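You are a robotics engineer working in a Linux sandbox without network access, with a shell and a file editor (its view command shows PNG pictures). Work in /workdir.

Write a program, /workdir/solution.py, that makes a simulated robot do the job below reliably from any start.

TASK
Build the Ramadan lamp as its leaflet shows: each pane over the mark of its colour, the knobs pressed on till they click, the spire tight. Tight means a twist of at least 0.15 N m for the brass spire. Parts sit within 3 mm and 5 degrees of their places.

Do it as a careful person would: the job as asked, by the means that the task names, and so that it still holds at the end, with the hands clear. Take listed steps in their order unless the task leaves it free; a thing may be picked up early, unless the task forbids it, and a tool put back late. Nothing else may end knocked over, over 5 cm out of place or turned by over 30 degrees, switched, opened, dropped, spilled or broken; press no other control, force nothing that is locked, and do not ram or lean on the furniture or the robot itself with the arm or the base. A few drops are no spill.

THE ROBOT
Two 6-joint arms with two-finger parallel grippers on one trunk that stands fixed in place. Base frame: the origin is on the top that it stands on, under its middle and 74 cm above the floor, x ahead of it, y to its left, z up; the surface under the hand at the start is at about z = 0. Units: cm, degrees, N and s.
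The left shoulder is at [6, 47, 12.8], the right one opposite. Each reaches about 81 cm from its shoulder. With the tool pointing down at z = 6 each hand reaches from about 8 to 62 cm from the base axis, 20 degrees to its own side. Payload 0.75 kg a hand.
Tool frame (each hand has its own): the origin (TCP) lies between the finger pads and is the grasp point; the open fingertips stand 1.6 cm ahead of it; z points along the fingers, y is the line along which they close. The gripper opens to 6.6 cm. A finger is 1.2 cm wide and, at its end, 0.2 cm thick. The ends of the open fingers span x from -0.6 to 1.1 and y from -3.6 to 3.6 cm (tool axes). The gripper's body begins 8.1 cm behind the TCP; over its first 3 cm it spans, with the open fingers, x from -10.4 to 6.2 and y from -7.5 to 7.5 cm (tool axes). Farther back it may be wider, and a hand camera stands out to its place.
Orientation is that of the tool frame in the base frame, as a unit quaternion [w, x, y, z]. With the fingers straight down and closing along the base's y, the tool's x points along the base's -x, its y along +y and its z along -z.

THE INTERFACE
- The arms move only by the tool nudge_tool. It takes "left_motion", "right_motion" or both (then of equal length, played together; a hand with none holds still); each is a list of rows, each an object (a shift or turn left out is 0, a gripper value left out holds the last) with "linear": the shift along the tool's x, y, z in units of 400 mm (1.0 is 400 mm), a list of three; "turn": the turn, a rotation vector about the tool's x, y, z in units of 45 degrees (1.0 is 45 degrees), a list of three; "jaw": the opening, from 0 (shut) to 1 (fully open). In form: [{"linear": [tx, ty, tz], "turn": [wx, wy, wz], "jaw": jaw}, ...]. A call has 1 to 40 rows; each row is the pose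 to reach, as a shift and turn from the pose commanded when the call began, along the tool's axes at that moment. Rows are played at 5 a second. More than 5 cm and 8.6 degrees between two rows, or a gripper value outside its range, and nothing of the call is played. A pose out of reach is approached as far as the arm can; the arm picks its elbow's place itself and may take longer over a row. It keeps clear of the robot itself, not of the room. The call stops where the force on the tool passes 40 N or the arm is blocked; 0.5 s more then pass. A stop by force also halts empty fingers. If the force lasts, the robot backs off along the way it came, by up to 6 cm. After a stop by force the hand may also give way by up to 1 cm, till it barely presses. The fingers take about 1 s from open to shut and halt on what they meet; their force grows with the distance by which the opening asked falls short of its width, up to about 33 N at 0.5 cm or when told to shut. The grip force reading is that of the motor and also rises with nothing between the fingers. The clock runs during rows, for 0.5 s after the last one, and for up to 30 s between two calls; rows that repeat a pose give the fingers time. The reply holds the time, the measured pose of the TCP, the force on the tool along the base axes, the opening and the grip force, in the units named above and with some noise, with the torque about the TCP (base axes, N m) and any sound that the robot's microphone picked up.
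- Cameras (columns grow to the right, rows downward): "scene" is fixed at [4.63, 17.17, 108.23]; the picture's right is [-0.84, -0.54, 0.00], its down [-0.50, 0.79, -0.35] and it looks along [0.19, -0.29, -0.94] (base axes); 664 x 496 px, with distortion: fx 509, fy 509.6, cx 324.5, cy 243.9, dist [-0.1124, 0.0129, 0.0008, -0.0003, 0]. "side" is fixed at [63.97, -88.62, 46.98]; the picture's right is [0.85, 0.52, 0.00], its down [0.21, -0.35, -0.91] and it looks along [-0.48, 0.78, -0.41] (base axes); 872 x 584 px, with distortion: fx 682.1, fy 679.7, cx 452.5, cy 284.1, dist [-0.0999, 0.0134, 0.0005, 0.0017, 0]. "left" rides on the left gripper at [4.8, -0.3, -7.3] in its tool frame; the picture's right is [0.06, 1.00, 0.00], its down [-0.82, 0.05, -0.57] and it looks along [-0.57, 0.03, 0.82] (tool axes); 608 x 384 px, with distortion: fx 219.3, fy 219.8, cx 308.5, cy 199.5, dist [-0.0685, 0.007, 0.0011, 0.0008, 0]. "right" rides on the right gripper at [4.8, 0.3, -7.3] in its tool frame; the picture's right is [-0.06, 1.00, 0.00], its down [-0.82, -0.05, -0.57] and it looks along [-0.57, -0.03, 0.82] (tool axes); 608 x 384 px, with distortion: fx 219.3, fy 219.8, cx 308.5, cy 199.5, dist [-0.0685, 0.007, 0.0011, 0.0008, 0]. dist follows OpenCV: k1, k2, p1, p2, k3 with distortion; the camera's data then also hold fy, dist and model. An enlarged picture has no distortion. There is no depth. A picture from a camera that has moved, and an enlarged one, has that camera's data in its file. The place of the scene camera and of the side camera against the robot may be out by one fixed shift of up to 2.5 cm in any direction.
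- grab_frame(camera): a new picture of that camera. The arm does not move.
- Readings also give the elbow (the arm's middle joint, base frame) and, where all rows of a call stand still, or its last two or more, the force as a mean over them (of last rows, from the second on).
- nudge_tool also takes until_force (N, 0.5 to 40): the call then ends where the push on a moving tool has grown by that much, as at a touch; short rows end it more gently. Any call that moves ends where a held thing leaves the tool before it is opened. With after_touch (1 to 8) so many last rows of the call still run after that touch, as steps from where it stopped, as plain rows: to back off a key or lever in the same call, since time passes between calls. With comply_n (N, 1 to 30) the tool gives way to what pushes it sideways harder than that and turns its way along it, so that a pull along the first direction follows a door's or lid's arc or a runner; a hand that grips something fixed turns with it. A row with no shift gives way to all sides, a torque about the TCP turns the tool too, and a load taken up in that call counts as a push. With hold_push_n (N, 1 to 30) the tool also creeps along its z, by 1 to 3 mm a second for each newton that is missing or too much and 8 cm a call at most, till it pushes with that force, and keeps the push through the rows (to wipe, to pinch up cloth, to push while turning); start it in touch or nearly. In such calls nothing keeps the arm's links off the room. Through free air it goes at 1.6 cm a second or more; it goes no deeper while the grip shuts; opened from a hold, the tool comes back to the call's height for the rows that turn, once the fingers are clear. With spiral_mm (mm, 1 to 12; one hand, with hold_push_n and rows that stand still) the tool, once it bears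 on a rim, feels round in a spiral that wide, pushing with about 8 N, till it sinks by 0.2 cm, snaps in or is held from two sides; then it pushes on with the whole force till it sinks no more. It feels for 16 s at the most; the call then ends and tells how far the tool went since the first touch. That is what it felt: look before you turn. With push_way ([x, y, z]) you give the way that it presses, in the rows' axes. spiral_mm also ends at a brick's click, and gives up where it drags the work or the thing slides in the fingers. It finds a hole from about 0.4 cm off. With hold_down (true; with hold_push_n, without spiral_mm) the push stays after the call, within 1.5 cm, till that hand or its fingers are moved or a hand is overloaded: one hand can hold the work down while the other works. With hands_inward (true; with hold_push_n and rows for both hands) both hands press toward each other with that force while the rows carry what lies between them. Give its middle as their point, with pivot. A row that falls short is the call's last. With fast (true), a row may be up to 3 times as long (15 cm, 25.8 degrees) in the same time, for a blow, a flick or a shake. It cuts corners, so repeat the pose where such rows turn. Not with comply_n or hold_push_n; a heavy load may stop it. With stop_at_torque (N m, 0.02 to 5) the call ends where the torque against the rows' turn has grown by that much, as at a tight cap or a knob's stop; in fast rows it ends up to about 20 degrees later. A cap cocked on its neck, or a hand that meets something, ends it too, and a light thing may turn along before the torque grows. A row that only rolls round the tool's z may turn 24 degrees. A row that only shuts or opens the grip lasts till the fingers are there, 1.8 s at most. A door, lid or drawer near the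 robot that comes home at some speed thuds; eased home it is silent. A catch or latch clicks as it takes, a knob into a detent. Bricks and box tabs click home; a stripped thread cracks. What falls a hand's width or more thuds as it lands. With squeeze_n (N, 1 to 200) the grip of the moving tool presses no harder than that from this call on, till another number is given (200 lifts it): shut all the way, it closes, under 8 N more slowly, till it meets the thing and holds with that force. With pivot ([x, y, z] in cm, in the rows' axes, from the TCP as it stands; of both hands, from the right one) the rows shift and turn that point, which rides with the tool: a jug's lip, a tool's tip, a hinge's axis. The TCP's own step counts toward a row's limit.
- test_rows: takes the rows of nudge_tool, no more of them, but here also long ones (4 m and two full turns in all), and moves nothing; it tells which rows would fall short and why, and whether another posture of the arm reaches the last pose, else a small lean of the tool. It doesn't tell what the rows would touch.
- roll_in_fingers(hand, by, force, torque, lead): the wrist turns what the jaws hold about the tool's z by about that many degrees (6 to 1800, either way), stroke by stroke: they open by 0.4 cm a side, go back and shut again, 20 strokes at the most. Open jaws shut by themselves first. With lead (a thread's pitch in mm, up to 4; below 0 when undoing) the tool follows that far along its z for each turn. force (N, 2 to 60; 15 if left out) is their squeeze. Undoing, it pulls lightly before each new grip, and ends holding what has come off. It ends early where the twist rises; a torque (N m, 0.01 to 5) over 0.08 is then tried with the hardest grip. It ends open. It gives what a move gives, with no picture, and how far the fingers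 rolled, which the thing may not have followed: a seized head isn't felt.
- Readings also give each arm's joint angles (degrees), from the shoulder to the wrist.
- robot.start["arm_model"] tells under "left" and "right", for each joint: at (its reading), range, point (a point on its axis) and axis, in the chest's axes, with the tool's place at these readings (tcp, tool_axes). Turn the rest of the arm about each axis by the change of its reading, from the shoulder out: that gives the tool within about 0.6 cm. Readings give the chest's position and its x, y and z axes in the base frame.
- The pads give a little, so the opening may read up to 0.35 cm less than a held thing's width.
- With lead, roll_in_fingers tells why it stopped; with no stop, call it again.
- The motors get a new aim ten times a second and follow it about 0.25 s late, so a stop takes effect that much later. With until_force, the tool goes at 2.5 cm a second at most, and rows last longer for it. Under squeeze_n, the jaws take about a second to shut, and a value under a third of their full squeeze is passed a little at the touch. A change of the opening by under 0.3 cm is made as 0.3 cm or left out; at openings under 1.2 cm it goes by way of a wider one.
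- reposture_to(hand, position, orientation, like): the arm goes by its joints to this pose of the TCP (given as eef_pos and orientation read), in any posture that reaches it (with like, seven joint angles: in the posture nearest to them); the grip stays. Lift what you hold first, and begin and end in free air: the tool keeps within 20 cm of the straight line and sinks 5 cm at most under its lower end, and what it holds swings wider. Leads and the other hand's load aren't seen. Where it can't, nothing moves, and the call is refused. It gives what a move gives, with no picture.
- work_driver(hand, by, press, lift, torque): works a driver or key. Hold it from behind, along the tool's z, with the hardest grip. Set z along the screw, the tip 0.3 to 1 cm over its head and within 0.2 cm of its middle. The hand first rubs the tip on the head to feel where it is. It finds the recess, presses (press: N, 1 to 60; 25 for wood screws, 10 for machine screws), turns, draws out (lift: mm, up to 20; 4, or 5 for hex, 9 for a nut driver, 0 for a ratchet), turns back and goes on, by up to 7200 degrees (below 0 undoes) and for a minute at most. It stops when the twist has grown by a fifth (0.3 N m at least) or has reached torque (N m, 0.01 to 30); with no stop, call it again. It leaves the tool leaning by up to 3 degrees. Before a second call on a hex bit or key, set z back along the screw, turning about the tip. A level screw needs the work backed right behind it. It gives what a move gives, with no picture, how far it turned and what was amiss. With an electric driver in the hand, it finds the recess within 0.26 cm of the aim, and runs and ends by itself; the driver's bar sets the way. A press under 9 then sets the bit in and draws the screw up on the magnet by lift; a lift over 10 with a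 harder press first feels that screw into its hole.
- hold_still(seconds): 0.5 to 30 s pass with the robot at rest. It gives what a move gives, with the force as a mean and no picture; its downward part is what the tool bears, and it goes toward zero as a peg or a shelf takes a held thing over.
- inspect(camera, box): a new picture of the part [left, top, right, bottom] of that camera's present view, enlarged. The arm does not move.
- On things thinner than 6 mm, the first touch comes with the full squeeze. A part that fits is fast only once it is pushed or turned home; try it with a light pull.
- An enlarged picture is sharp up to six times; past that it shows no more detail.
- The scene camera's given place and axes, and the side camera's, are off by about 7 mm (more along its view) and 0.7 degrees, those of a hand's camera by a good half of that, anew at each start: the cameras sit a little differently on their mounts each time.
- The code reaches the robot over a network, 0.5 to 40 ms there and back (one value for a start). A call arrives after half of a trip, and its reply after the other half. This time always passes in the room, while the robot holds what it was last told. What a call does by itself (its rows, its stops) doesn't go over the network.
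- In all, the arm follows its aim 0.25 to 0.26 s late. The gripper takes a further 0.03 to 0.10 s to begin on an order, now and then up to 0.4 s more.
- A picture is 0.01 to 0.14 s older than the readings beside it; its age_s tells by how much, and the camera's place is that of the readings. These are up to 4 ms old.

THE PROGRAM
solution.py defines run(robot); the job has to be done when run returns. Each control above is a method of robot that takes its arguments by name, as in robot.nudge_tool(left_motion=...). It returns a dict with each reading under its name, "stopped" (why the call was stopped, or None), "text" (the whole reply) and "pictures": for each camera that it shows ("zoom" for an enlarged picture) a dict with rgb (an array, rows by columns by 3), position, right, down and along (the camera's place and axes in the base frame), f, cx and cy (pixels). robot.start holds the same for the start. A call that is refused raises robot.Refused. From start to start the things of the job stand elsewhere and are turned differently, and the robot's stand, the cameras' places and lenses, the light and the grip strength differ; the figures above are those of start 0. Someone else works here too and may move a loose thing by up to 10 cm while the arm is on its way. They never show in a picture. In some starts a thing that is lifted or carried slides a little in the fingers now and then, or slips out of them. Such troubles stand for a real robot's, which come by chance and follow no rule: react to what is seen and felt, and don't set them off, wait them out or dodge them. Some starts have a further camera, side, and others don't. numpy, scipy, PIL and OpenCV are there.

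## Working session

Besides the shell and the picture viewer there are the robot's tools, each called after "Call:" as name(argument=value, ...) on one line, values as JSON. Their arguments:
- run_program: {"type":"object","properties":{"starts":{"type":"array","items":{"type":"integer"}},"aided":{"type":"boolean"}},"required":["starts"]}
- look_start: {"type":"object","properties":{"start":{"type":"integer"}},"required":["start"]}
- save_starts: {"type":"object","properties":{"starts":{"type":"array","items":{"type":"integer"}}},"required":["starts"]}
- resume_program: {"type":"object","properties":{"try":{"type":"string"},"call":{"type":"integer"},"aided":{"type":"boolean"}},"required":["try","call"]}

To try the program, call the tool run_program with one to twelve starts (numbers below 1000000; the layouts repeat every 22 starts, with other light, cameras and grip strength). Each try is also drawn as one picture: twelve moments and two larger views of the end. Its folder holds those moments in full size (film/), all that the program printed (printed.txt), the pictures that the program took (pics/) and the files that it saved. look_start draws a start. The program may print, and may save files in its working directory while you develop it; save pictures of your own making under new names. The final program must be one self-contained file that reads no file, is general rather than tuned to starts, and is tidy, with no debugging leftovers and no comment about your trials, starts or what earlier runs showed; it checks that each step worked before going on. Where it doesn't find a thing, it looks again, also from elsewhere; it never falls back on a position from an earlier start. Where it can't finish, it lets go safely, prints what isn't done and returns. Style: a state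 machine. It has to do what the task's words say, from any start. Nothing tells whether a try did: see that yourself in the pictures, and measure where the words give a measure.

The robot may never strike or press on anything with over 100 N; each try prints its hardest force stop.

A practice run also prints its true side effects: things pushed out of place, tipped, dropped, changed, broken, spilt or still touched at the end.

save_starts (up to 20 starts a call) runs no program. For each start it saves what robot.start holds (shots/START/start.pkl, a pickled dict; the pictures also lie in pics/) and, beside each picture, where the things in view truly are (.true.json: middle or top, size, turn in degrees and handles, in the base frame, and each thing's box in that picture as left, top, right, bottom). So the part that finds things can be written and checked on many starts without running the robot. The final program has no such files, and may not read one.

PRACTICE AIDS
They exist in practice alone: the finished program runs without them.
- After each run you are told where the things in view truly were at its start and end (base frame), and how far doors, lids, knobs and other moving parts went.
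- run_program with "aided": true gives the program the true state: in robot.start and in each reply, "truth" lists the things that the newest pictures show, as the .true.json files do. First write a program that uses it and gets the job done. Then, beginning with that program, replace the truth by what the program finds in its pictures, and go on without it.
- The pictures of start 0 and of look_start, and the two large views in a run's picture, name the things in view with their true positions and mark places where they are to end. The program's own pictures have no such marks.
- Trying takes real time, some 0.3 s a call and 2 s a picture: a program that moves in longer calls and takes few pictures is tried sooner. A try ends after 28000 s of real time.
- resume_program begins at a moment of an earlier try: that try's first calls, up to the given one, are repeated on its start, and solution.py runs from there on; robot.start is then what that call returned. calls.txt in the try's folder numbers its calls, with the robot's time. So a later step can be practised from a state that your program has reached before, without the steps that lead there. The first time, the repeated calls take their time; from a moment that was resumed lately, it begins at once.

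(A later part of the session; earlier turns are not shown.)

```bash
cd /workdir; cat src/e2_things.py src/f_bench.py
```

```text
from e_room import *

# ------------------------------------------------------------------------------------------ things


class Rest:
    """One way in which a shape lies on a flat top."""

    def __init__(self, shape, level, tipped=np.eye(4), yaws=(0, 0)):
        """level is the height at which it is looked for, yaws the range of turns that look different."""
        corners = carry(tipped, shape.corners)
        self.pose = shift(*-carry(tipped, shape.middle)[:2], -corners[:, 2].min()) @ tipped
        self.shape, self.level = shape, level
        step = min(20, np.degrees(0.5 / shape.radius))
        self.yaws = np.linspace(*yaws, int(np.ptp(yaws) / step) + 1, endpoint=False)
        self.few_yaws = np.linspace(*yaws, int(np.ptp(yaws) / 61) + 1, endpoint=False)

    def stencil(self, yaw):
        """Weights for the map's cells: positive within the shape, negative round it."""
        points = carry(turn(Z, yaw) @ self.pose, self.shape.skin(0.14))
        half = int(norm(points[:, :2]).max() / CELL) + 7
        inside = np.zeros((2 * half + 1,) * 2, np.float32)
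        inside[tuple(np.round(points[points[:, 2] > self.level - 0.1, :2].T / CELL).astype(int) + half)] = 1
        ring = cv2.dilate(inside, disc(1.0)) - cv2.dilate(inside, disc(0.2))
        return inside / inside.sum() - ring / ring.sum()


@dataclass(eq=False)
class Grip:
    pose: np.ndarray  # of the tool in the part's axes
    width: float
    opening: float
    cost: float
    final: bool  # whether the part may be fitted in this grip


def grips(point, depth, width, tilts, axes=(np.eye(4),), plays=(1.3, 0.6), cost=0.0, final=180):
    """Grips that close along the y of the axes and lean about it, the fingertips reaching depth past the point."""
    return [Grip(shift(*point) @ base @ turn(Y, 180 + tilt) @ shift(-PAD[0], 0, depth - PAD[2]), width, width + play,
                 cost + (play < 1), abs(tilt) <= final) for base in axes for tilt in tilts for play in plays]


def fan(widest, step):
    return np.arange(-widest, widest + 1, step)


@dataclass(eq=False)
class Kind:
    name: str
    shape: Shape
    colour: str
    rests: list
    twins: np.ndarray = None  # the turns that leave it as it was
    grips: list = None
    count: int = 1


@dataclass(eq=False)
class Thing:
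    kind: Kind
    pose: np.ndarray
    setbacks: int = 0

    @property
    def middle(self):
        return carry(self.pose, self.kind.shape.middle)

    @property
    def support(self):
        """The height of its lowest point."""
        return carry(self.pose, self.kind.shape.corners)[:, 2].min()

    @property
    def body(self):
        return self.kind.shape, self.pose


def kind_of(name, shape, colour, rests, *more, **options):
    return Kind(name, shape, colour, [Rest(shape, *rest) for rest in rests], *more, **options)


UPRIGHT, LYING = np.eye(4), turn(Y, 90)
ROUND, SIXFOLD, TWOFOLD = (turn(Z, np.arange(0, 360, step)) for step in (15, 60, 180))
PANE_RESTS = [(8.4, UPRIGHT, (0, 180)), (0.2, turn(X, 90), (0, 180))]
KNOB_PRESSES = grips((0, 0, 1.85), 0, 0.85, fan(20, 10), plays=[1.75])  # with the fingertips on the cone
PANE_GRIPS = grips((0, 0, 7.9), 1.0, 0.3, fan(30, 10), plays=[1.8])

leaflet = kind_of("leaflet", LEAFLET, "white", [(0, UPRIGHT, (-20, 20))])
frame = kind_of("frame", FRAME, "brass", [(2.0, UPRIGHT, (0, 60))])
rack = kind_of("rack", RACK, "wood or glass", [(1.1, UPRIGHT, (0, 180))])
board = kind_of("board", BOARD, "wood", [(1.1, UPRIGHT, (0, 180))])
candle = kind_of("candle", CANDLE, "white", [(6.3,), (1.5, LYING, (0, 360))], ROUND,
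                 grips((0, 0, 6), 0.9, 3, fan(75, 15)))
red_pane = kind_of("red pane", PANE, "red", PANE_RESTS, TWOFOLD, PANE_GRIPS, count=3)
green_pane = kind_of("green pane", PANE, "green", PANE_RESTS, TWOFOLD, PANE_GRIPS, count=3)
collar = kind_of("collar", COLLAR, "brass", [(0.5, UPRIGHT, (0, 60))], SIXFOLD,
                 grips((0, 5.65, 0.55), 0.35, 2.5, fan(20, 10), TWOFOLD))
knob = kind_of("knob", KNOB, "brass", [(0.65, LYING, (0, 360)), (1.1,)], ROUND,
               grips((0, 0, 0.85), 0.38, 1.3, fan(120, 15))
               + grips((0, 0, 1.2), 0.42, 2.4, fan(20, 20), turn(X, [90, -90]), cost=2, final=-1)
               + grips((0, 0, 0.75), 0.38, 1.55, [-110, -90, -70, 70, 90, 110], turn(X, [30, -30]), [1.3, 0.7], 3, -1), count=6)
dome = kind_of("dome", DOME, "brass", [(2.0, UPRIGHT, (0, 60)), (4.5, turn(Y, 114.6) @ turn(Z, 30), (0, 360))], SIXFOLD,
               grips((0, 0, 6.45), 0.6, 2.2, fan(70, 10), turn(Z, [0, 15, 30, 45]), plays=[1.5]))
blue_bead = kind_of("blue bead", BLUE_BEAD, "blue", [(1.1,), (1.5, LYING, (0, 360))], ROUND,
                    grips((0, 0, 1.1), 0.55, 3, fan(90, 15)))
white_bead = kind_of("white bead", WHITE_BEAD, "white", [(0.8,), (1.1, LYING, (0, 360))], ROUND,
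                     grips((0, 0, 0.8), 0.42, 2.2, fan(90, 15)))
spire = kind_of("spire", SPIRE, "brass", [(1.25, LYING, (0, 360)), (1.1, turn(Y, 112.5), (0, 360)), (1.0,)], ROUND,
                grips((0, 0, 0.76), 0.48, 2.5, np.outer([1, -1], [18, 34, 38, 52, 56, 72, 90, 112]).ravel(), final=0)
                + grips((-PAD[0], 0, 0.76), 0.48, 2.5, [0]))  # with its axis on that of the wrist
FITTINGS = leaflet, board, rack
KINDS = leaflet, frame, collar, dome, board, rack, red_pane, green_pane, candle, spire, blue_bead, white_bead, knob


@dataclass(eq=False)
class Seat:
    """The place of a part on the part that guides it."""
    kind: Kind
    base: Kind
    place: np.ndarray
    entry: float  # how far above its place the part meets its guide
    thing: Thing = None  # the part that sits there
    fast: bool = False  # whether it has been pressed or screwed on, if it has to be
    done: bool = False


def seats_of_lamp(pane_kinds):
    """The leaflet's steps in their order; within a step the order is free."""
    return [[Seat(candle, frame, shift(z=DECK), 1.26)],
            [Seat(kind, frame, side @ shift(0, PANE_PLANE, DECK), POST_TOP - DECK) for kind, side in zip(pane_kinds, SIXFOLD)],
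            [Seat(collar, frame, shift(z=POST_TOP), PIN_TOP - POST_TOP)],
            [Seat(knob, frame, corner @ shift(PIN_CIRCLE, 0, POST_TOP + 1), 0.9) for corner in SIXFOLD],
            [Seat(dome, collar, shift(z=0.3), 0.7)],
            [Seat(blue_bead, dome, shift(z=7.2), 4.5)],
            [Seat(white_bead, dome, shift(z=9.4), 2.3)],
            [Seat(spire, dome, shift(z=11), 0.7)]]
from e2_things import *

# --------------------------------------------------------------------------------------- the bench

WHOLE_TABLE = [(x, y * side) for side in (1, -1) for y, row in ((48, (54, 37, 20)), (28, (3, 20, 37, 54)), (6, (54, 37, 20, 3)))
               for x in row]


def places_round(point, radius):
    return point[:2] + radius * np.array([(0, 0), (1, 0), (0.3, 1), (-0.8, 0.6), (-0.8, -0.6), (0.3, -1)])


def unseen_ground():
    """Heights to keep above while the table has not been looked at."""
    x, y = np.moveaxis(map_points(), -1, 0)
    return np.maximum(16 + 2.2 * np.maximum(x - 50, 0), robot_ground())


def robot_ground():
    """Heights of the camera mast and of the arms' feet."""
    x, y = np.moveaxis(map_points(), -1, 0)
    mast, foot = np.hypot(np.maximum(x, 0), y), np.hypot(np.maximum(x - 6, 0), abs(y) - 47)
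    return np.select([mast < 2.6, mast < 3.7, mast < 4.9, (foot < 5.5) & (x > 0), foot < 6.9, foot < 10.6],
                     [99, 12, 7, 21, 9.5, 1.0], 0).astype(np.float32)


class Bench:
    """What is known of the table, and the arms' safe ways over it."""

    def __init__(self, robot):
        self.left, self.right = self.arms = [Arm(robot, "left"), Arm(robot, "right")]
        self.ground = unseen_ground()
        self.table = None  # a mask of its top on the map
        self.things = []
        self.steps = []  # the leaflet's steps, each a list of seats
        self.haze = np.zeros(CELLS, np.float32)  # heights that a lost thing may reach
        self.setbacks = 0  # since the last part was fitted

    @property
    def seats(self):
        return sum(self.steps, [])

    @property
    def lamp(self):
        """The frame and all that is on it."""
        return [self.the(frame)] + [seat.thing for seat in self.seats if seat.thing]

    def move_lamp(self, pose):
        change = shift(*pose[:2, 3]) @ turn(Z, heading(pose[:3, 0])) @ inv(self.the(frame).pose)
        for thing in self.lamp:
            thing.pose = change @ thing.pose

    def whims(self, shape):
        """Random costs, so that a choice that has failed is not made again and again."""
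        return np.random.default_rng().random(shape) * min(0.6 * self.setbacks, 3)

    def forget(self, thing):
        self.things.remove(thing)
        self.haze[footprint(*thing.body, 10)] = thing.kind.shape.corners[:, 2].max() + WOOD_TOP

    def lacks(self, kind):
        return kind.count - sum(thing.kind is kind for thing in self.things)

    def the(self, kind):
        return next(thing for thing in self.things if thing.kind is kind)

    def pose_of(self, seat):
        return self.the(seat.base).pose @ seat.place

    def set_down(self, thing):
        """Gives a thing the height of the top that lies under it."""
        cell = cells(thing.middle)
        on_wood = any(footprint(*other.body, 0)[cell] for other in self.things if other.kind in (board, rack))
        top = WOOD_TOP if on_wood else min(self.ground[cell], WOOD_TOP) if thing.kind is collar else robot_ground()[cell]
        thing.pose = shift(z=top - thing.support) @ thing.pose

    def other(self, arm):
        return self.right if arm is self.left else self.left

    def bodies(self, *without):
        return [thing.body for thing in self.things if thing not in without]

    def obstacles(self, *without):
        return Obstacles(np.maximum(self.ground, self.haze), self.bodies(*without, self.left.held, self.right.held))

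    def roomy(self, arm, alone=False):
        """A test for joint readings at which the arm and its load may travel."""
        obstacles, other = self.obstacles(), self.other(arm)
        load = carry(arm.grip, arm.held.kind.shape.skin(1.0)) if arm.held else None
        points = coarse_points(other, other.q)
        least = 0 if alone else min(ARMS_APART, apart(arm, arm.q, points) - 0.4)
        return lambda q: is_clear(arm, q, obstacles, load) & (apart(arm, q, points) > least)

    def back_out(self, arm):
        """Raises the hand, straight up if it can, till it has room to travel."""
        roomy, tool = self.roomy(arm, alone=True), arm.tool
        homeward = unit((arm.shoulder - tool)[:3, 3] * (1, 1, 0))
        for way in (UP, unit(UP - tool[:3, 2]), unit(UP + homeward), homeward):
            poses = shift(*np.outer(way, np.arange(0, 24, 0.7))) @ tool
            q = arm.solve(poses)
            good = roomy(q) & np.logical_and.accumulate(np.isfinite(q).all(1))
            if good[0]:
                return
            if good.any():
                return arm.step_to(poses[good.argmax()])

    def go(self, arm, q):
        self.back_out(arm)
        ends = [[end, *arm.solve(shift(z=[4, 9, 15]) @ arm.links(end)[2])] for end in (arm.q, q)]
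        arm.follow(find_route(*ends, self.roomy(arm)))

    def come_to(self, arm, tool, way, distance):
        """Brings the hand to a distance from a pose, travelling the last of it along the way toward that pose."""
        poses = shift(*np.outer(way, distance + np.arange(0, 22, 0.5))) @ tool
        q = arm.solve(poses)
        good = self.roomy(arm)(q) & np.logical_and.accumulate(allowed(q))
        if not good.any():
            raise Setback("no room for the hand to come in")
        first = good.argmax()
        first += first > 0 and good[first + 1:first + 2].any()
        self.go(arm, q[first])
        arm.settle(poses[first], 0.25, tries=2)
        if first:
            arm.step_to(poses[0], 1.0)

    def park(self, arm):
        side = np.sign(arm.shoulder[1, 3])
        q = arm.solve(shift(26, 42 * side, 29) @ turn(Y, 180))
        if abs(q - arm.q).max() > 5:
            self.go(arm, q)

    def viewpoints(self, arm, point, distances, slants, pitch=24):
        """Joint readings and camera poses that show a point in the part of the picture above the fingers."""
        distance, slant, azimuth, roll = grid(distances, slants, np.arange(0, 360, 30), np.arange(0, 360, 30))
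        cameras = (shift(*point) @ turn(Z, azimuth) @ turn(Y, slant) @ shift(z=distance) @ turn(X, 180)
                   @ turn(Z, roll) @ turn(X, -pitch))[(slant > 0) | (azimuth == 0)]
        q = arm.solve(cameras @ inv(arm.eye))
        return q[allowed(q)], cameras[allowed(q)]

    def face(self, arm, thing, distances, slants, liking=lambda ways: 0, strokes=(0,)):
        """Moves a camera to where it sees most of a thing; liking rates the directions from the thing to it.
        It leaves room for the other hand to rise and sink by the strokes."""
        q, cameras = self.viewpoints(arm, thing.middle, distances, slants)
        other = self.other(arm)
        swept = carry(shift(z=strokes), coarse_points(other, other.q))
        places, place = np.unique(cameras[:, :3, 3].round(2), axis=0, return_inverse=True)
        points = carry(thing.pose, thing.kind.shape.skin(thing.kind.shape.radius / 2))
        blockers = self.bodies(thing) + other.bodies
        hidden = np.array([np.any([shape.hides(shift(*-eye) @ pose, points - eye) for shape, pose in blockers], 0).mean()
                           for eye in places])
        rays = cameras[:, :3, 3] - thing.middle
        cost = (4 * hidden + self.whims(len(places)) / 3)[place.ravel()] + norm(rays) / 15 + norm(q - arm.q) / 500 - liking(unit(rays))
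        roomy = self.roomy(arm)
        for batch in np.array_split(q[np.argsort(cost)], len(q) // 60 + 1):
            for choice in batch[roomy(batch) & (apart(arm, batch, swept) > ARMS_APART + 0.5)][:1]:
                return self.go(arm, choice)
        raise Setback(f"the {arm.side} camera cannot face the {thing.kind.name}")

    def take_over(self, arm, opening=JAW):
        """Makes an empty hand ready for work, with the other one out of its way."""
        self.back_out(arm)
        self.park(self.other(arm))
        arm.set_jaw(opening)

    def sweep(self, places=WHOLE_TABLE):
        """Wide pictures of these places on the table."""
        views = []
        for place in places:
            arm = self.left if place[1] > 0 else self.right
            arm = self.other(arm) if arm.held else arm
            self.take_over(arm)
            q, cameras = self.viewpoints(arm, (*place, 0), [34, 38], [0, 10, 20, 30], 28)
            cost = norm(cameras[:, :2, 3] - place) + 15 * abs(cameras[:, 0, 0]) + 0.03 * norm(q - arm.q)
            q = q[np.argsort(cost + 4 * self.whims(len(q)))[:150]]
            for choice in q[self.roomy(arm)(q)][:1]:
                self.go(arm, choice)
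                views.append(photograph(arm))
        return views


def seen_from_above(view, image, height):
    """A picture of a view laid onto the map at a height."""
    lens = np.array([[view.focal, 0, view.centre[0]], [0, view.focal, view.centre[1]], [0, 0, 1]])
    plane = np.array([[0, CELL, CORNER[0]], [CELL, 0, CORNER[1]], [0, 0, height], [0, 0, 1]])
    return cv2.warpPerspective(image, lens @ inv(view.pose)[:3] @ plane, CELLS[::-1], flags=cv2.INTER_LINEAR | cv2.WARP_INVERSE_MAP)


def spot_frame(views):
    """The frame is the only brass thing that fills a disc as wide as its deck."""
    guesses = []
    for view in views:
        brass = seen_from_above(view, view.tint("brass"), DECK - 1)
        filled = cv2.filter2D(brass, -1, disc(6.6) / disc(6.6).sum())
        cell = np.unravel_index(filled.argmax(), CELLS)
        guesses.append((filled[cell], CORNER + CELL * np.array(cell), view))
    found = []
    for _, place, view in sorted(guesses, key=lambda guess: -guess[0])[:4]:
        for yaw in (0, 20, 40):
            found.append(measure_frame(view, shift(*place) @ turn(Z, yaw), 1.0, 8))
    pose, share = max(found, key=lambda result: result[1])
    if share < 0.4:
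        raise Setback("the frame is not to be seen")
    return shift(*pose[:2, 3]) @ turn(Z, heading(pose[:3, 0]))


def measure_frame(view, pose, doubt, yaw_doubt):
    spread = np.array([doubt, doubt, doubt, 2 * doubt, 2 * doubt, yaw_doubt])
    pose, _ = match_outline(FRAME, "brass", pose, [view], spread, pose @ shift(z=5), blurs=(1.2, 0.6, 0.3, 0.15)[int(doubt < 1):])
    sighting = Sighting(view, FRAME, pose, [])
    search_edges([sighting], pose @ shift(z=5), spread, [0.4, 0.4, 0.4, 0, 0, 3], 2)
    return sighting.pose, sighting.agreeing


def fit_errors(sightings, frame):
    """Sets the arms' errors so that all sightings (view, frame's pose in the camera's axes) agree.

    Gives the frame's pose and each sighting's misfit in cm.
    """
    marks = hexagon([(7, 0), (5.6, PIN_TOP)]).reshape(-1, 3)
    arms = list(dict.fromkeys(view.arm for view, _ in sightings))
    doubts = np.array([[0.2] * 3 + [0.3] * 3, [2.0] * 6, [1.5] * 6, [0.4] * 3 + [0.6] * 3])

    def misfits(x):
        pose = frame @ motion(np.c_[x[:, :2], np.zeros((len(x), 3)), x[:, 2]])
        rows = []
        for view, seen in sightings:
            errors = x[:, 3:].reshape(len(x), -1, 4, 6)[:, arms.index(view.arm)] * doubts
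            camera = view.arm.links(view.q, errors)[2] @ view.arm.mount @ motion(errors[:, 3])
            expected, wanted = carry(inv(camera) @ pose, marks), carry(seen, marks)
            rows.append((expected[..., :2] / expected[..., 2:] - wanted[:, :2] / wanted[:, 2:]) * wanted[:, 2:])
        return np.stack(rows, 1).reshape(len(x), len(sightings), -1)

    x = least_squares(lambda x: np.c_[misfits(x).reshape(len(x), -1) / 0.03, x[:, 3:]], 3 + 24 * len(arms), 4)
    for arm, errors in zip(arms, x[3:].reshape(-1, 4, 6) * doubts):
        arm.errors = errors
    return frame @ shift(x[0], x[1]) @ turn(Z, x[2]), np.sqrt(np.mean(misfits(x[None])[0] ** 2, 1))


def calibrate(bench, pose):
    """Finds each arm's errors from pictures of the frame, taken in very different postures.

    Gives the frame's pose and the views.
    """
    sightings = []
    for arm in bench.arms[::-1]:
        bench.take_over(arm)
        q, _ = bench.viewpoints(arm, carry(pose, (0, 0, 6)), [28, 35], [0, 15, 30, 45], 22)
        q = q[bench.roomy(arm)(q)]
        chosen, seen = [q[norm(q - q.mean(0)).argmin()]], 0
        while len(chosen) < 9:
            chosen.append(q[(norm((q[:, None] - chosen) * (2, 1.5, 1.2, 1, 1, 0.4)).min(1) + 10 * bench.whims(len(q))).argmax()])
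        while chosen:
            bench.go(arm, chosen.pop(norm(np.array(chosen) - arm.q).argmin()))
            view = photograph(arm, carry(pose, (0, 0, 6)), 12 if seen < 2 else 10)
            found, share = measure_frame(view, pose, *((1.5, 4) if seen < 3 else (0.5, 1.5)))
            note("cal", arm.side, round(share, 2))
            if share > 0.65:
                sightings.append((view, inv(view.pose) @ found))
                pose, misfits = fit_errors(sightings, pose)
                seen += 1
        if seen > 7 and misfits.max() > 0.06:
            del sightings[misfits.argmax()]
            pose, misfits = fit_errors(sightings, pose)
        if seen < 7 or misfits.max() > 0.08:
            raise Setback("the pictures of the frame do not agree")
    note("calibrated", six_of(pose), misfits)
    return pose, [view for view, _ in sightings]


def read_marks(views, pose):
    """How red the mark on each side of the frame is, from -1 for green to 1."""
    redness = []
    for side in pose @ SIXFOLD:
        points, total, weight = carry(side, [(x, 6.76, 3.11) for x in np.linspace(-1.5, 1.5, 7)]), 0, 30
        for view in views:
            size = unit(view.pose[:3, 3] - points[3]) @ side[:3, 1] * view.scale(points[3])
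            shown = view.inside(view.pixels(points)) & ~view.hidden(points, view.blockers)
            if size > 3.5 and shown.any():
                total += size * sample((view.tint("red") - view.tint("green")).astype(np.float32), view.pixels(points[shown])).sum()
                weight += size * shown.sum()
        redness.append(total / weight)
    return np.array(redness)
```

```bash
cd /workdir; cat src/g_survey.py src/h_plan.py
```

```text
from f_bench import *

# -------------------------------------------------------------------------------------- the survey


class Survey:
    """Maps of where several views agree on a colour."""

    def __init__(self, views):
        self.views, self.masks = views, [view.uncovered([]) for view in views]
        self.tints, self.search = {}, robot_ground() < 2
        x, y = np.moveaxis(map_points(), -1, 0)
        self.weights = []
        for view in views:
            ahead = (x - view.pose[0, 3]) * view.pose[0, 2] + (y - view.pose[1, 3]) * view.pose[1, 2] - view.pose[2, 3] * view.pose[2, 2]
            near = np.exp(-((x - view.pose[0, 3]) ** 2 + (y - view.pose[1, 3]) ** 2) / (2 * 22 ** 2))
            self.weights.append((near * (ahead > 12)).astype(np.float32))

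    def cover(self, *bodies):
        """Leaves out of the views what is already known."""
        self.masks = [mask & view.uncovered(bodies) for view, mask in zip(self.views, self.masks)]

    def agreement(self, colour, height):
        if colour not in self.tints:
            self.tints = {colour: [np.log(0.12 + 0.88 * view.tint(colour)).astype(np.float32) for view in self.views]}
        total = np.zeros(CELLS + (2,), np.float32)
        for view, tint, mask, weight in zip(self.views, self.tints[colour], self.masks, self.weights):
            total += seen_from_above(view, np.dstack([tint * mask, mask]), height) * weight[..., None]
        return (np.exp((total[..., 0] + 0.06 * np.log(0.12)) / (total[..., 1] + 0.06)) - 0.12) / 0.88 * self.search

    def table(self):
        """A mask of the table's top."""
        _, labels, stats, _ = cv2.connectedComponentsWithStats((self.agreement("table", 0) > 0.3).astype(np.uint8))
        top = (labels == 1 + stats[1:, cv2.CC_STAT_AREA].argmax()).astype(np.uint8)
        outline = cv2.convexHull(cv2.findNonZero(cv2.morphologyEx(top, cv2.MORPH_OPEN, disc(2))))
        return cv2.fillConvexPoly(top * 0, outline, 1) > 0

    def candidates(self, kind):
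        """Likely poses for a kind of thing, the best first."""
        best, poses, choice = np.zeros(CELLS, np.float32), [], np.zeros(CELLS, int)
        for rest, support in itertools.product(kind.rests, (0,) if kind in (frame, *FITTINGS) else (0, WOOD_TOP)):
            shares = self.agreement(kind.colour, support + rest.level).astype(np.float32)
            for yaw in rest.yaws:
                score = cv2.filter2D(shares, -1, rest.stencil(yaw), borderType=cv2.BORDER_CONSTANT)
                score *= 1 if rest is kind.rests[0] else 0.88
                choice[score > best] = len(poses)
                best = np.maximum(best, score)
                poses.append(shift(z=support) @ turn(Z, yaw) @ rest.pose)
        while best.max() > 0.28:
            cell = np.unravel_index(best.argmax(), CELLS)
            pose = shift(*CORNER + CELL * np.array(cell)) @ poses[choice[cell]]
            self.score = best.max()
            yield pose
            best[footprint(kind.shape, pose, 0.2 + 0.5 * min(kind.shape.radius, 4))] = 0

    def nearest_views(self, point, count):
        def shows(view, mask):
            pixel = view.pixels(point)
            return view.inside(pixel, 8) and mask[int(pixel[1]), int(pixel[0])]
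        showing = [view for view, mask in zip(self.views, self.masks) if shows(view, mask)]
        return sorted(showing, key=lambda view: norm(view.pose[:3, 3] - point))[:count]


def recognise(thing, views, others, doubt, afresh=False):
    """Fits a resting thing to the views; afresh, in every way that it may lie. Gives its pose and the overlap."""
    kind, poses = thing.kind, [thing.pose]

    def fit(pose, blurs, yaw_doubt):
        spread = np.array([doubt, doubt, 0, 0, 0, yaw_doubt])
        return match_outline(kind.shape, kind.colour, pose, views, spread, shift(*carry(pose, kind.shape.middle)), others, blurs)[0]

    alike = [(shape, pose) for shape, pose in others if shape not in (BOARD, RACK)]
    if afresh:
        poses += [shift(*thing.middle[:2], thing.support) @ turn(Z, yaw) @ rest.pose for rest in kind.rests for yaw in rest.few_yaws]
        poses = np.array([fit(pose, (0.3,), 20) for pose in poses])
        poses = poses[np.argsort(-overlap(kind.shape, kind.colour, poses, views, alike))[:3]]
    blurs = [blur for blur in (0.8, 0.4, 0.2, 0.1) if blur <= max(doubt, 0.2)]
    poses = [fit(pose, blurs, 30 * doubt / kind.shape.radius) for pose in poses]
    overlaps = overlap(kind.shape, kind.colour, poses, views, alike)
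    return poses[overlaps.argmax()], overlaps.max()


def take_stock(bench, views):
    """Adds to the bench the things that the views show and that it lacks."""
    survey, first = Survey(views), bench.table is None
    if first:
        bench.table = survey.table()
    survey.search &= bench.table
    survey.cover(*[thing.body for thing in bench.things if thing.kind not in (board, rack)])
    for kind in filter(bench.lacks, KINDS):
        for pose in itertools.islice(survey.candidates(kind), kind.count + 3):
            thing, fits = Thing(kind, pose), 1
            if kind is rack and any(norm(other.middle - thing.middle) < 8 for other in bench.things if other.kind is board):
                continue
            if kind not in (collar, *FITTINGS):
                bench.set_down(thing)
            if kind.shape not in (PANE, LEAFLET, RACK):
                thing.pose, fits = recognise(thing, survey.nearest_views(thing.middle, 3), bench.bodies(), 0.3)
            thing.note = (survey.score, fits)
            if fits > 0.4:
                bench.things.append(thing)
                if kind not in (board, rack):
                    survey.cover(thing.body)
            if not bench.lacks(kind):
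                break
    if first:
        bench.ground = robot_ground()
        wood = cv2.morphologyEx((survey.agreement("wood", 1.1) > 0.35).astype(np.uint8), cv2.MORPH_OPEN, disc(0.4)) > 0
        for thing in bench.things:
            if thing.kind is collar and thing.support > 0.5:
                bench.ground[footprint(*thing.body, 0) | wood & footprint(*thing.body, 4)] = WOOD_TOP
        off_table = cv2.dilate(bench.table.astype(np.uint8), disc(3)) == 0
        bench.ground[off_table & (map_points()[..., 0] > 18)] = 99
from g_survey import *

# -------------------------------------------------------------------------------- choosing grips

HOVER = 0.7  # the gap between a part and its guide while it is lined up
LOOK = 4.5  # how far from a grip the hand stops for a last look
HOP = 5.0  # the cost of putting a part down and gripping it anew


def away(tool):
    """The direction from which the open hand comes to a grip."""
    return unit(UP - tool[..., :3, 2])


def lift_needed(thing, pose, obstacles):
    """How far a part has to be lifted from a pose to have room to travel."""
    lifts = np.arange(1, 22, 0.5)
    points = carry(shift(z=lifts) @ pose, thing.kind.shape.skin(1.0))
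    return lifts[np.argmax((obstacles.gap(points) >= ROOM) & (points[..., 2].min(-1) >= 3))] + 0.3


def grip_costs(arm, kind, poses, lifts, obstacles, final=False):
    """The cost of each grip on a part at each of these poses, in each of the part's twin turns."""
    tools = poses[:, None, None] @ kind.twins @ np.array([grip.pose for grip in kind.grips])[:, None]
    costs = np.full(tools.shape[:3], np.inf)
    sound = (abs(tools[..., 2, 1]) < 0.12) & (tools[..., 2, 2] < 0.05) & (carry(tools, PAD)[..., 2] > 0)
    for number, grip in enumerate(kind.grips):
        which, twin = np.nonzero(sound[:, number] & (grip.final or not final))
        tool = tools[which, number, twin]
        stations = [tool, shift(*away(tool).T * LOOK) @ tool, shift(z=np.asarray(lifts)[which]) @ tool]
        q = arm.solve(np.array(stations))
        keep = np.flatnonzero(allowed(q).all(0) & np.all(np.ptp(q, axis=0) < 60, -1))
        tips, body = gaps(arm, q[0, keep], obstacles, grip.opening)
        tips, body, keep = (values[(tips >= 0.05) & (body >= 0.8)] for values in (tips, body, keep))
        free = np.minimum(*gaps(arm, q[1, keep], obstacles, grip.opening)) >= 0.5
        margin = np.minimum(q[:, keep] - LOWEST, HIGHEST - q[:, keep]).min((0, 2), initial=99)
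        cost = (grip.cost + ((180 - lean(tool[keep])) / 50) ** 2 + 3 * np.maximum(0.3 - tips, 0) + 0.7 * (MARGINS[-1] - body)
                + np.maximum(1 - margin / 15, 0) ** 2 + abs(q[0, keep, 5]) / 500
                + 1.5 * np.maximum(0.7 - off_turret(arm, tool[keep]), 0))
        costs[which[keep[free]], number, twin[keep[free]]] = cost[free]
    return costs


def free_spots(bench, thing, avoid=None):
    """Places on the table with the most room, at which a thing may be put down."""
    free = bench.table & (bench.ground == 0)
    for body in bench.bodies(thing):
        free &= ~footprint(*body, 0)
    room = cv2.distanceTransform((free if avoid is None else free & ~avoid).astype(np.uint8), cv2.DIST_L2, 5) * CELL
    points = map_points()
    reach = np.min([norm(points - arm.shoulder[:2, 3]) for arm in bench.arms], 0)
    merit = np.where((room > thing.kind.shape.radius + 1.2) & (reach < 52) & (points[..., 0] > 4), np.minimum(room, 10), -99)
    merit -= 0.12 * norm(points - (24, 0))
    spots = []
    while merit.max() > -50 and len(spots) < 14:
        spots.append(points[np.unravel_index(merit.argmax(), CELLS)])
        merit[norm(points - spots[-1]) < 9] = -99
    return spots


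@dataclass
class Move:
    """One grip on a thing: it is taken at one of its twin poses and let go at another pose."""
    arm: Arm
    thing: Thing
    grip: Grip
    twin: np.ndarray
    goal: np.ndarray  # in the axes of the seat, if there is one
    seat: Seat
    origin: np.ndarray


def plan(bench, thing, seats=(), avoid=None):
    """The first move on the cheapest way to one of the seats or, with none given, to a spot off the mask avoid."""
    kind, obstacles = thing.kind, bench.obstacles(thing)

    def costs_at(poses, final=False):
        lifts = [lift_needed(thing, pose, obstacles) for pose in poses]
        return np.array([grip_costs(arm, kind, np.array(poses), lifts, obstacles, final) for arm in bench.arms]).swapaxes(0, 1)

    def links(here, there):
        return (here.min(-1)[:, None] + there.min(-1)).min((2, 3))

    goals, start = [bench.pose_of(seat) for seat in seats], costs_at([thing.pose])
    start += bench.whims(start.shape[:3] + (1,))
    if not np.isfinite(start).any():
        raise Setback(f"there is no room to grip the {kind.name}")
    ends = costs_at(goals, True) if seats else start[:0]
    onward = np.zeros(len(seats))
    if links(start, ends).min(initial=np.inf) > HOP + 4:
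        rests = [rest for rest in kind.rests if rest is kind.rests[0] or lean(rest.pose) < 1]
        stops = [shift(*spot) @ turn(Z, yaw) @ rest.pose for spot in free_spots(bench, thing, avoid)
                 for rest in rests for yaw in rest.few_yaws if kind.shape is not PANE]
        if stops:
            costs = costs_at(stops)
            further = HOP + norm(np.array(stops)[:, :2, 3] - (24, 0)) / 25 + (links(costs, ends).min(1) if seats else 0)
            further = np.minimum(further, HOP + (links(costs, costs) + further).min(1))
            goals, ends, onward = goals + stops, np.concatenate([ends, costs]), np.concatenate([onward, further])
    totals = start.min(-1) + ends.min(-1) + onward[:, None, None]
    if not np.isfinite(totals).any():
        raise Setback(f"there is no way to bring the {kind.name} to its place")
    goal, arm, grip = np.unravel_index(totals.argmin(), totals.shape)
    plan.cost = totals.min()
    first, last = kind.twins[start[0, arm, grip].argmin()], kind.twins[ends[goal, arm, grip].argmin()]
    goal, seat = (last, seats[goal]) if goal < len(seats) else (goals[goal] @ last, None)
    return Move(bench.arms[arm], thing, kind.grips[grip], first, goal, seat, thing.pose @ first)


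def plan_on_seat(bench, seat, choice):
    """The best of a choice of grips on a part that is on its seat."""
    thing, obstacles = seat.thing, bench.obstacles(seat.thing)
    costs = np.array([grip_costs(arm, replace(thing.kind, grips=choice), thing.pose[None], [seat.entry + 2], obstacles, True)[0]
                      for arm in bench.arms])
    if not np.isfinite(costs).any():
        raise Setback(f"there is no room to get at the {thing.kind.name}")
    arm, grip, twin = np.unravel_index(np.argmin(costs + bench.whims(costs.shape)), costs.shape)
    twin = thing.kind.twins[twin]
    return Move(bench.arms[arm], thing, choice[grip], twin, twin, seat, bench.pose_of(seat) @ twin)


# -------------------------------------------------------------------------- a site for the frame

POST_GRIPS = [shift(6.32, 0, 11.2) @ turn(Z, side) @ turn(Y, 180) @ shift(-PAD[0]) for side in (90, -90)]


def trail(pose, bearing, length):
    """The poses of the frame as the post on its x axis is pulled along a straight line, for each cm."""
    steps = np.arange(length + 1)
    lag = 2 * np.degrees(np.arctan(np.tan(np.radians(bearing) / 2) * np.exp(-steps / PIN_CIRCLE)))
    return pose @ shift(PIN_CIRCLE) @ turn(Z, bearing) @ shift(steps) @ turn(Z, -lag) @ shift(-PIN_CIRCLE)


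def site_faults(bench, places):
    """By how many cm places of the frame are too far from the arm that fetches the panes, and from the other arm."""
    panes = np.mean([thing.middle for thing in bench.things if thing.kind.shape in (PANE, RACK)] or [UP], 0)
    near, far = sorted((arm.shoulder[:2, 3] for arm in bench.arms), key=lambda shoulder: norm(shoulder - panes[:2]))
    return (np.maximum(norm(places - near) - 44.5, 0) + 0.5 * np.maximum(norm(places - far) - 56, 0)
            + np.maximum(14 - places[..., 0], 0))


def plan_pull(bench):
    """How best to draw the frame within reach: (arm, grip, its poses, the loose things in the way), or None."""
    lamp = bench.the(frame)
    if site_faults(bench, lamp.pose[:2, 3]) < 1.5:
        return None
    loose = [thing for thing in bench.things if thing.kind in (candle, knob, spire, blue_bead, white_bead)]
    fixed = ~bench.table | (bench.ground > 0)
    for body in bench.bodies(lamp, *loose):
        fixed |= footprint(*body, 0)
    room = cv2.distanceTransform((~fixed).astype(np.uint8), cv2.DIST_L2, 5) * CELL
    rim = hexagon([(7.4, 0)])[0]
    rim = np.vstack([rim, (rim + np.roll(rim, 1, 0)) / 2])
    obstacles, options = bench.obstacles(lamp), []
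    for corner, bearing in itertools.product(SIXFOLD, fan(60, 10)):
        poses = trail(lamp.pose @ corner, bearing, 30)
        spare = room[cells(carry(poses, rim))].min(1)
        local = np.array([carry(inv(poses), thing.middle)[:, :2] for thing in loose]).reshape(-1, len(poses), 2)
        distance = (local @ SIXFOLD[:, :2, 1].T).max(-1) - 7.4 - np.reshape([min(t.kind.shape.radius, 2) for t in loose], (-1, 1))
        hit = np.logical_or.accumulate(distance < np.minimum(0.8, distance[:, :1] - 0.1), 1)
        cost = (site_faults(bench, poses[:, :2, 3]) + 1.2 * hit.sum(0) + 0.4 * np.sum((distance < 3) & ~hit, 0)
                + 0.04 * np.arange(len(poses)) + abs(bearing) / 60 + 0.3 * np.maximum(2.5 - spare, 0))
        cost[np.logical_or.accumulate(spare < min(1.0, spare[0] - 0.2))] = np.inf
        for arm, grip in itertools.product(bench.arms, POST_GRIPS):
            q = arm.solve(np.array([poses @ grip, shift(z=7) @ poses @ grip]))
            good = allowed(q).all(0) & (abs(np.diff(q[0, :, 5], prepend=q[0, 0, 5])) < 40) & np.isfinite(cost)
            good[good] = np.minimum(*gaps(arm, q[0, good], obstacles, 3)) > 0.7
            last = np.where(np.logical_and.accumulate(good), cost, np.inf).argmin()
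            if last > 1:
                options.append((cost[last], arm, grip, poses[:last + 1], [t for t, h in zip(loose, hit[:, last]) if h]))
    best = min(options, key=lambda option: option[0], default=None)
    if best and site_faults(bench, best[3][-1, :2, 3]) < site_faults(bench, lamp.pose[:2, 3]) - 0.7:
        return best[1:]
```

```bash
cd /workdir; cat src/i_skills.py
```

```text
from h_plan import *

# ------------------------------------------------------------------------------- handling the parts

RESTING = np.array([0.15, 0.15, 0.03, 1.0, 1.0, 3.0])  # doubts in cm and degrees: about a thing that rests,
IN_FINGERS = np.array([0.3, 0.08, 0.3, 0.8, 4.0, 1.0])  # about a thing in the fingers, along the tool's axes,
ARM_DOUBT = np.array([0.12, 0.12, 0.12, 0.25, 0.25, 0.3])  # and about where a calibrated arm is
SLIDE = [1.5, 0.2, 1.5, 0, 30, 0]  # how far a part is looked for that may have slid in the fingers


class Lost(Setback):
    """A thing is not where it was believed to be."""

    def __init__(self, thing):
        super().__init__(f"the {thing.kind.name} is not where it was")
        self.thing = thing


def locate(bench, arm, thing, doubt, afresh=False):
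    """Measures a resting thing with the arm's camera from where that is; gives how far its pose has changed."""
    shape, before = thing.kind.shape, thing.pose
    view = photograph(arm, thing.middle, shape.radius + 1.5 + doubt)
    others = bench.bodies(thing)
    pose, fits = recognise(thing, [view], others, doubt, afresh)
    sighting, leeway = Sighting(view, shape, pose, others), min(0.15 * shape.radius, 0.9)
    search_edges([sighting], shift(*carry(pose, shape.middle)), RESTING, [leeway, leeway, 0, 0, 0, 8], 3)
    pose, share = sighting.pose, sighting.agreeing
    note("locate", thing.kind.name, round(fits, 2), round(share, 2), carry(pose, shape.middle), round(lean(pose)), view=view, bodies=[(shape, pose)])
    if fits < (0.3 if shape is PANE else 0.55):
        raise Lost(thing)
    thing.pose = pose
    bench.set_down(thing)
    return norm(thing.middle - carry(before, shape.middle))


def examine(bench, thing):
    """A close look at a thing from above, to see where and how it lies."""
    arm = min(bench.arms, key=lambda arm: norm(arm.shoulder[:3, 3] - thing.middle))
    bench.take_over(arm)
    bench.face(arm, thing, thing.kind.shape.radius + np.array([14, 18, 24]), [0, 12, 25, 40], lambda ways: 4 * ways[:, 2])
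    locate(bench, arm, thing, 0.8, afresh=thing.kind.shape.radius < 3)


def sight(bench, arms, thing, seat, axes, doubt, limits):
    """Measures a part and the lamp at its seat together, with the arms' cameras and in the first arm's reckoning.

    Gives the poses of the part and of the seat, and the share of the part's edges that the pictures bear out.
    """
    shape, base, hands = thing.kind.shape, bench.the(seat.base), bench.left.bodies + bench.right.bodies
    focus = (carry(bench.pose_of(seat), (0, 0, seat.entry)) + 2 * thing.middle) / 3
    of_part, of_base = [], []
    for arm, apart in zip(arms, ((), (2,))):
        close = photograph(arm, *((thing.middle, shape.radius + 1) if shape.radius > 3 else (focus, 3.4)))
        wide = photograph(arm, (base.middle + focus) / 2, base.kind.shape.radius + 1)
        of_part.append(Sighting(close, shape, thing.pose, bench.bodies(thing) + hands, (0, *apart)))
        of_base += [Sighting(view, *base.body, bench.bodies(base) + hands, (1, *apart)) for view in (close, wide)]
    doubts = [(axes, doubt), (shift(*focus), 1.5 * ARM_DOUBT), (shift(*focus), ARM_DOUBT)]
    search_edges(of_base, base.pose, 1.5 * ARM_DOUBT, [1.5, 1.5, 0, 0, 0, 12], 2)
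    match_together(of_base, doubts, (0.2, *FINE))
    of_part[-1].pose = of_base[-1].pose @ inv(of_base[0].pose) @ thing.pose
    search_edges(of_part, axes, doubt, limits)
    match_together(of_part + of_base, doubts, FINE)
    note("sight", thing.kind.name, six_of(inv(axes) @ of_part[0].pose @ inv(thing.pose) @ axes), "base", carry(of_base[0].pose @ inv(base.pose), focus) - focus,
         carry(of_base[-1].pose @ inv(of_base[0].pose), focus) - focus, " ".join("%.2f/%d" % (s.agreeing, s.points) for s in of_part + of_base), sightings=of_part + of_base)
    if agreeing(of_base) < 0.45 and sum(sighting.points for sighting in of_base) > 100:
        raise Lost(base)
    poses = of_part[0].pose, of_base[0].pose @ seat.place
    if norm(carry(of_base[0].pose @ inv(base.pose), focus) - focus) > 0.35 and agreeing(of_base) > 0.65:
        bench.move_lamp(shift(*(of_base[0].pose - base.pose)[:2, 3]) @ bench.the(frame).pose)
    return *poses, agreeing(of_part)


def faces(arm, thing):
    """Whether a thing lies in the part of the camera's picture above the fingers."""
    x, y, z = carry(inv(arm.tool @ arm.eye), thing.middle)
    return 5 < z < 45 and abs(x) < z and -0.8 * z < y < 0.3 * z


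def watch(bench, arm, thing, seat):
    """Brings the other camera to where it sees this arm's part, and the seat, from the side."""
    other, across = bench.other(arm), arm.tool[:3, 1]
    bench.back_out(other)
    other.set_jaw(JAW)
    bench.face(other, thing, thing.kind.shape.radius + np.array([15, 20, 26, 33]), [50, 65, 80],
               lambda ways: np.minimum(abs(ways @ across), 0.8) - ways[:, 2], np.linspace(-seat.entry - HOVER, 3, 4))


def close_in(bench, move):
    """Brings the open hand before a grip and has a last look; gives the grip's pose and the side from which it is taken."""
    arm, thing, grip = move.arm, move.thing, move.grip
    bench.take_over(arm, grip.opening)
    pose = thing.pose @ move.twin
    way = away(pose @ grip.pose)
    bench.come_to(arm, pose @ grip.pose, way, LOOK)
    if thing in bench.lamp:
        pose = sight(bench, [arm], thing, move.seat, thing.pose, RESTING, [0.5, 0.5, 0, 0, 0, 0])[0]
    elif locate(bench, arm, thing, 0.4) > 0.8:
        raise Setback(f"the {thing.kind.name} has shifted")
    else:
        pose = thing.pose
    return pose @ move.twin @ grip.pose, way


def grasp(bench, move):
    """Shuts the fingers on a part that lies on the table or sits on its seat."""
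    arm, thing, grip = move.arm, move.thing, move.grip
    tool, way = close_in(bench, move)
    reach = 0.8 + min(carry(thing.pose, thing.kind.shape.corners)[:, 2].max() - carry(tool, PAD)[2], 2.2)
    arm.step_to(shift(*way * (reach + 0.6)) @ tool, 1.2)
    left = arm.feed(tool, way, step=0.3, push=0.6)
    arm.ease(way)
    note("at grip", round(left, 2), arm.miss(tool, PAD), arm.force)
    if left > 0.3:
        raise Setback(f"the fingers do not get down beside the {thing.kind.name}")
    off = six_of(inv(arm.tool) @ tool)
    arm.set_jaw(0)
    note("width", arm.width)
    if not -0.45 < arm.width - grip.width < 0.25 or arm.width < 0.08:
        arm.set_jaw(grip.opening)
        raise Setback(f"the fingers have not got the {thing.kind.name}")
    arm.held, arm.grip = thing, motion(off * (1, 0, 1, 0, 1, 0)) @ inv(grip.pose)


def lift(bench, arm):
    arm.step_to(shift(z=1.5) @ arm.tool, 0.6)
    bench.back_out(arm)


def let_go(bench, arm, opening):
    arm.ease()
    thing, arm.held = arm.held, None
    thing.pose = arm.tool @ arm.grip
    arm.set_jaw(opening)
    arm.step_to(shift(z=1.2) @ arm.tool, 0.6)


def put_down(bench, move):
    arm = move.arm
    tool = move.goal @ inv(arm.grip)
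    bench.park(bench.other(arm))
    bench.come_to(arm, tool, UP, 1.5)
    left = arm.feed(tool, step=0.2, push=0.4, beyond=1.2)
    note("put", round(left, 2), arm.force)
    let_go(bench, arm, move.grip.opening)
    move.thing.pose = shift(*(move.thing.pose - move.goal)[:2, 3]) @ move.goal
    bench.back_out(arm)


def line_up(bench, move, arms):
    """Measures the held part against its seat; gives the pose of the tool at which it sits there."""
    arm, thing = move.arm, move.thing
    thing.pose = arm.tool @ arm.grip
    pose, place, seen = sight(bench, arms, thing, move.seat, arm.tool @ shift(*PAD - (0, 0, 0.6)), IN_FINGERS, SLIDE)
    if len(arms) > 1:
        if seen < 0.55:
            raise Setback(f"the {thing.kind.name} is not to be made out in the fingers")
        arm.grip = inv(arm.tool) @ pose
    return place @ move.goal @ inv(arm.grip)


def insert(bench, move):
    """Lines the held part up over its seat and feeds it in, till both cameras show that it is down."""
    arm, thing, seat = move.arm, move.thing, move.seat
    arms, hover = [arm, bench.other(arm)], shift(z=seat.entry + HOVER)
    goal = bench.pose_of(seat) @ move.goal
    bench.come_to(arm, goal @ inv(arm.grip), UP, max(seat.entry + 2, PIN_TOP + 1.5 - goal[2, 3]))
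    arm.step_to(hover @ line_up(bench, move, [arm]), 1.0)
    thing.pose = arm.tool @ arm.grip
    watch(bench, arm, thing, seat)
    for _ in range(4):
        tool, foot = line_up(bench, move, arms), arm.grip[:3, 3]
        arm.step_to(hover @ tool, 0.6)
        arm.feed(shift(z=seat.entry + 0.1) @ tool, point=foot, push=0.75)
        note("over", arm.miss(tool, foot), arm.force)
        if thing.kind is spire:
            return
        left = arm.feed(shift(z=max(seat.entry - 0.6, 0)) @ tool, point=foot, steer=False, push=0.75)
        note("in", round(left, 2), round(arm.lead, 2), arm.miss(tool, foot), arm.force)
        if left < 0.25:
            left = arm.feed(tool, point=foot, step=0.4, steer=False, push=0.6, beyond=0.4)
            note("home", round(left, 2), round(arm.lead, 2), arm.miss(tool, foot), arm.force)
        arm.ease()
        if left < 0.45:
            tool = line_up(bench, move, arms)
            note("down", arm.miss(tool, arm.grip[:3, 3]))
            if arm.miss(tool, arm.grip[:3, 3])[2] < 0.4:
                return
        arm.step_to(shift(z=seat.entry + HOVER - arm.miss(tool, foot)[2]) @ arm.tool, 0.6)
    raise Setback(f"the {thing.kind.name} does not go in")


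def press(arm, point):
    """Presses a knob straight down, at a point in the tool's axes, till it clicks; gives whether it has."""
    slack, floor = arm.aim - arm.q, arm.tool[2, 3] - 0.8
    for _ in range(14):
        if arm.clicked or arm.force[2] > 31 or arm.tool[2, 3] < floor:
            break
        arm.bear_down(point, 3.5)
        note("press", round(arm.tool[2, 3] - floor, 2), arm.force, arm.width)
    arm.play([arm.q + slack])
    return arm.clicked


def press_on_cone(bench, move):
    """Presses a knob that is on its pin with the tips of the nearly shut fingers, which cannot slip there."""
    arm = move.arm
    tool, _ = close_in(bench, move)
    arm.clicked = False
    arm.set_jaw(move.grip.width)
    arm.step_to(shift(z=1.8) @ tool, 1.0)
    left = arm.feed(tool, step=0.2, push=0.5, beyond=0.3)
    note("on cone", round(left, 2), arm.miss(tool, PAD), arm.force)
    arm.ease()
    clicked = left < 0.35 and press(arm, PAD)
    arm.set_jaw(move.grip.opening)
    bench.back_out(arm)
    if left >= 0.35:
        raise Setback("the fingers do not get onto the knob")
    return clicked


def screw(arm):
    """Turns the held spire down its thread; gives whether it is tight."""
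    left = arm.feed(shift(z=-0.2) @ arm.tool, step=0.1, steer=False, push=0.3, beyond=0.5)
    note("on rod", round(left, 2), arm.lead, arm.force, arm.tool[:3, 3])
    for _ in range(4):
        report = arm.roll(by=1080, force=15, torque=0.25, lead=1.0)
        note("rolled", arm.tool[:3, 3], arm.force, arm.width, arm.q)
    return True


def sits(bench, seat, height):
    """Whether a part, as it was last measured, stands straight on its seat and less than a height above its place."""
    off = inv(bench.pose_of(seat)) @ seat.thing.pose
    return norm(off[:2, 3]) < 0.25 and off[2, 3] < height and lean(off) < 4.5


def look_at_seat(bench, arm, seat):
    """Measures a part against its seat with both cameras, from new places if need be; gives whether it is there."""
    thing, other = seat.thing, bench.other(arm)
    for attempt in range(3):
        if attempt or not faces(other, thing):
            watch(bench, arm, thing, seat)
        if attempt or not faces(arm, thing):
            watch(bench, other, thing, seat)
        limits = [0.5, 0.5, 0.5 + attempt * seat.entry / 2, 6 * attempt, 6 * attempt, 0]
        pose, place, seen = sight(bench, [arm, other], thing, seat, thing.pose, RESTING * (1, 1, 5, 1, 1, 1), limits)
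        note("seated", six_of(inv(place) @ pose), round(seen, 2))
        if seen > 0.55:
            thing.pose = bench.pose_of(seat) @ inv(place) @ pose
            return True
        bench.setbacks += 1
    return False


def pull_frame(bench, arm, grip, poses):
    """Slides the frame along the table by one post."""
    lamp = bench.the(frame)
    bench.take_over(arm, 3.0)
    bench.come_to(arm, poses[0] @ grip, UP, 6)
    sighting = Sighting(photograph(arm, lamp.middle, 10), *lamp.body, [])
    match_together([sighting], [(lamp.pose, 1.5 * ARM_DOUBT)])
    note("before pull", round(sighting.agreeing, 2))
    if sighting.agreeing < 0.55:
        raise Lost(lamp)
    arm.step_to(shift(z=3.8) @ poses[0] @ grip, 1.0)
    if arm.feed(poses[0] @ grip, step=0.5, push=0.6) > 0.5:
        raise Setback("the fingers do not get round the post")
    arm.set_jaw(0)
    note("post", arm.width)
    try:
        for pose in [*poses[2::2][:-1], poses[-1]]:
            arm.step_to(pose @ grip, 0.7)
            note("pull", arm.miss(pose @ grip, PAD), arm.force, arm.width)
    finally:
        pose = arm.tool @ inv(grip)
        lamp.pose = shift(*pose[:2, 3]) @ turn(Z, heading(pose[:3, 0])) @ inv(poses[0]) @ lamp.pose
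        arm.set_jaw(3.6)
    bench.back_out(arm)
```

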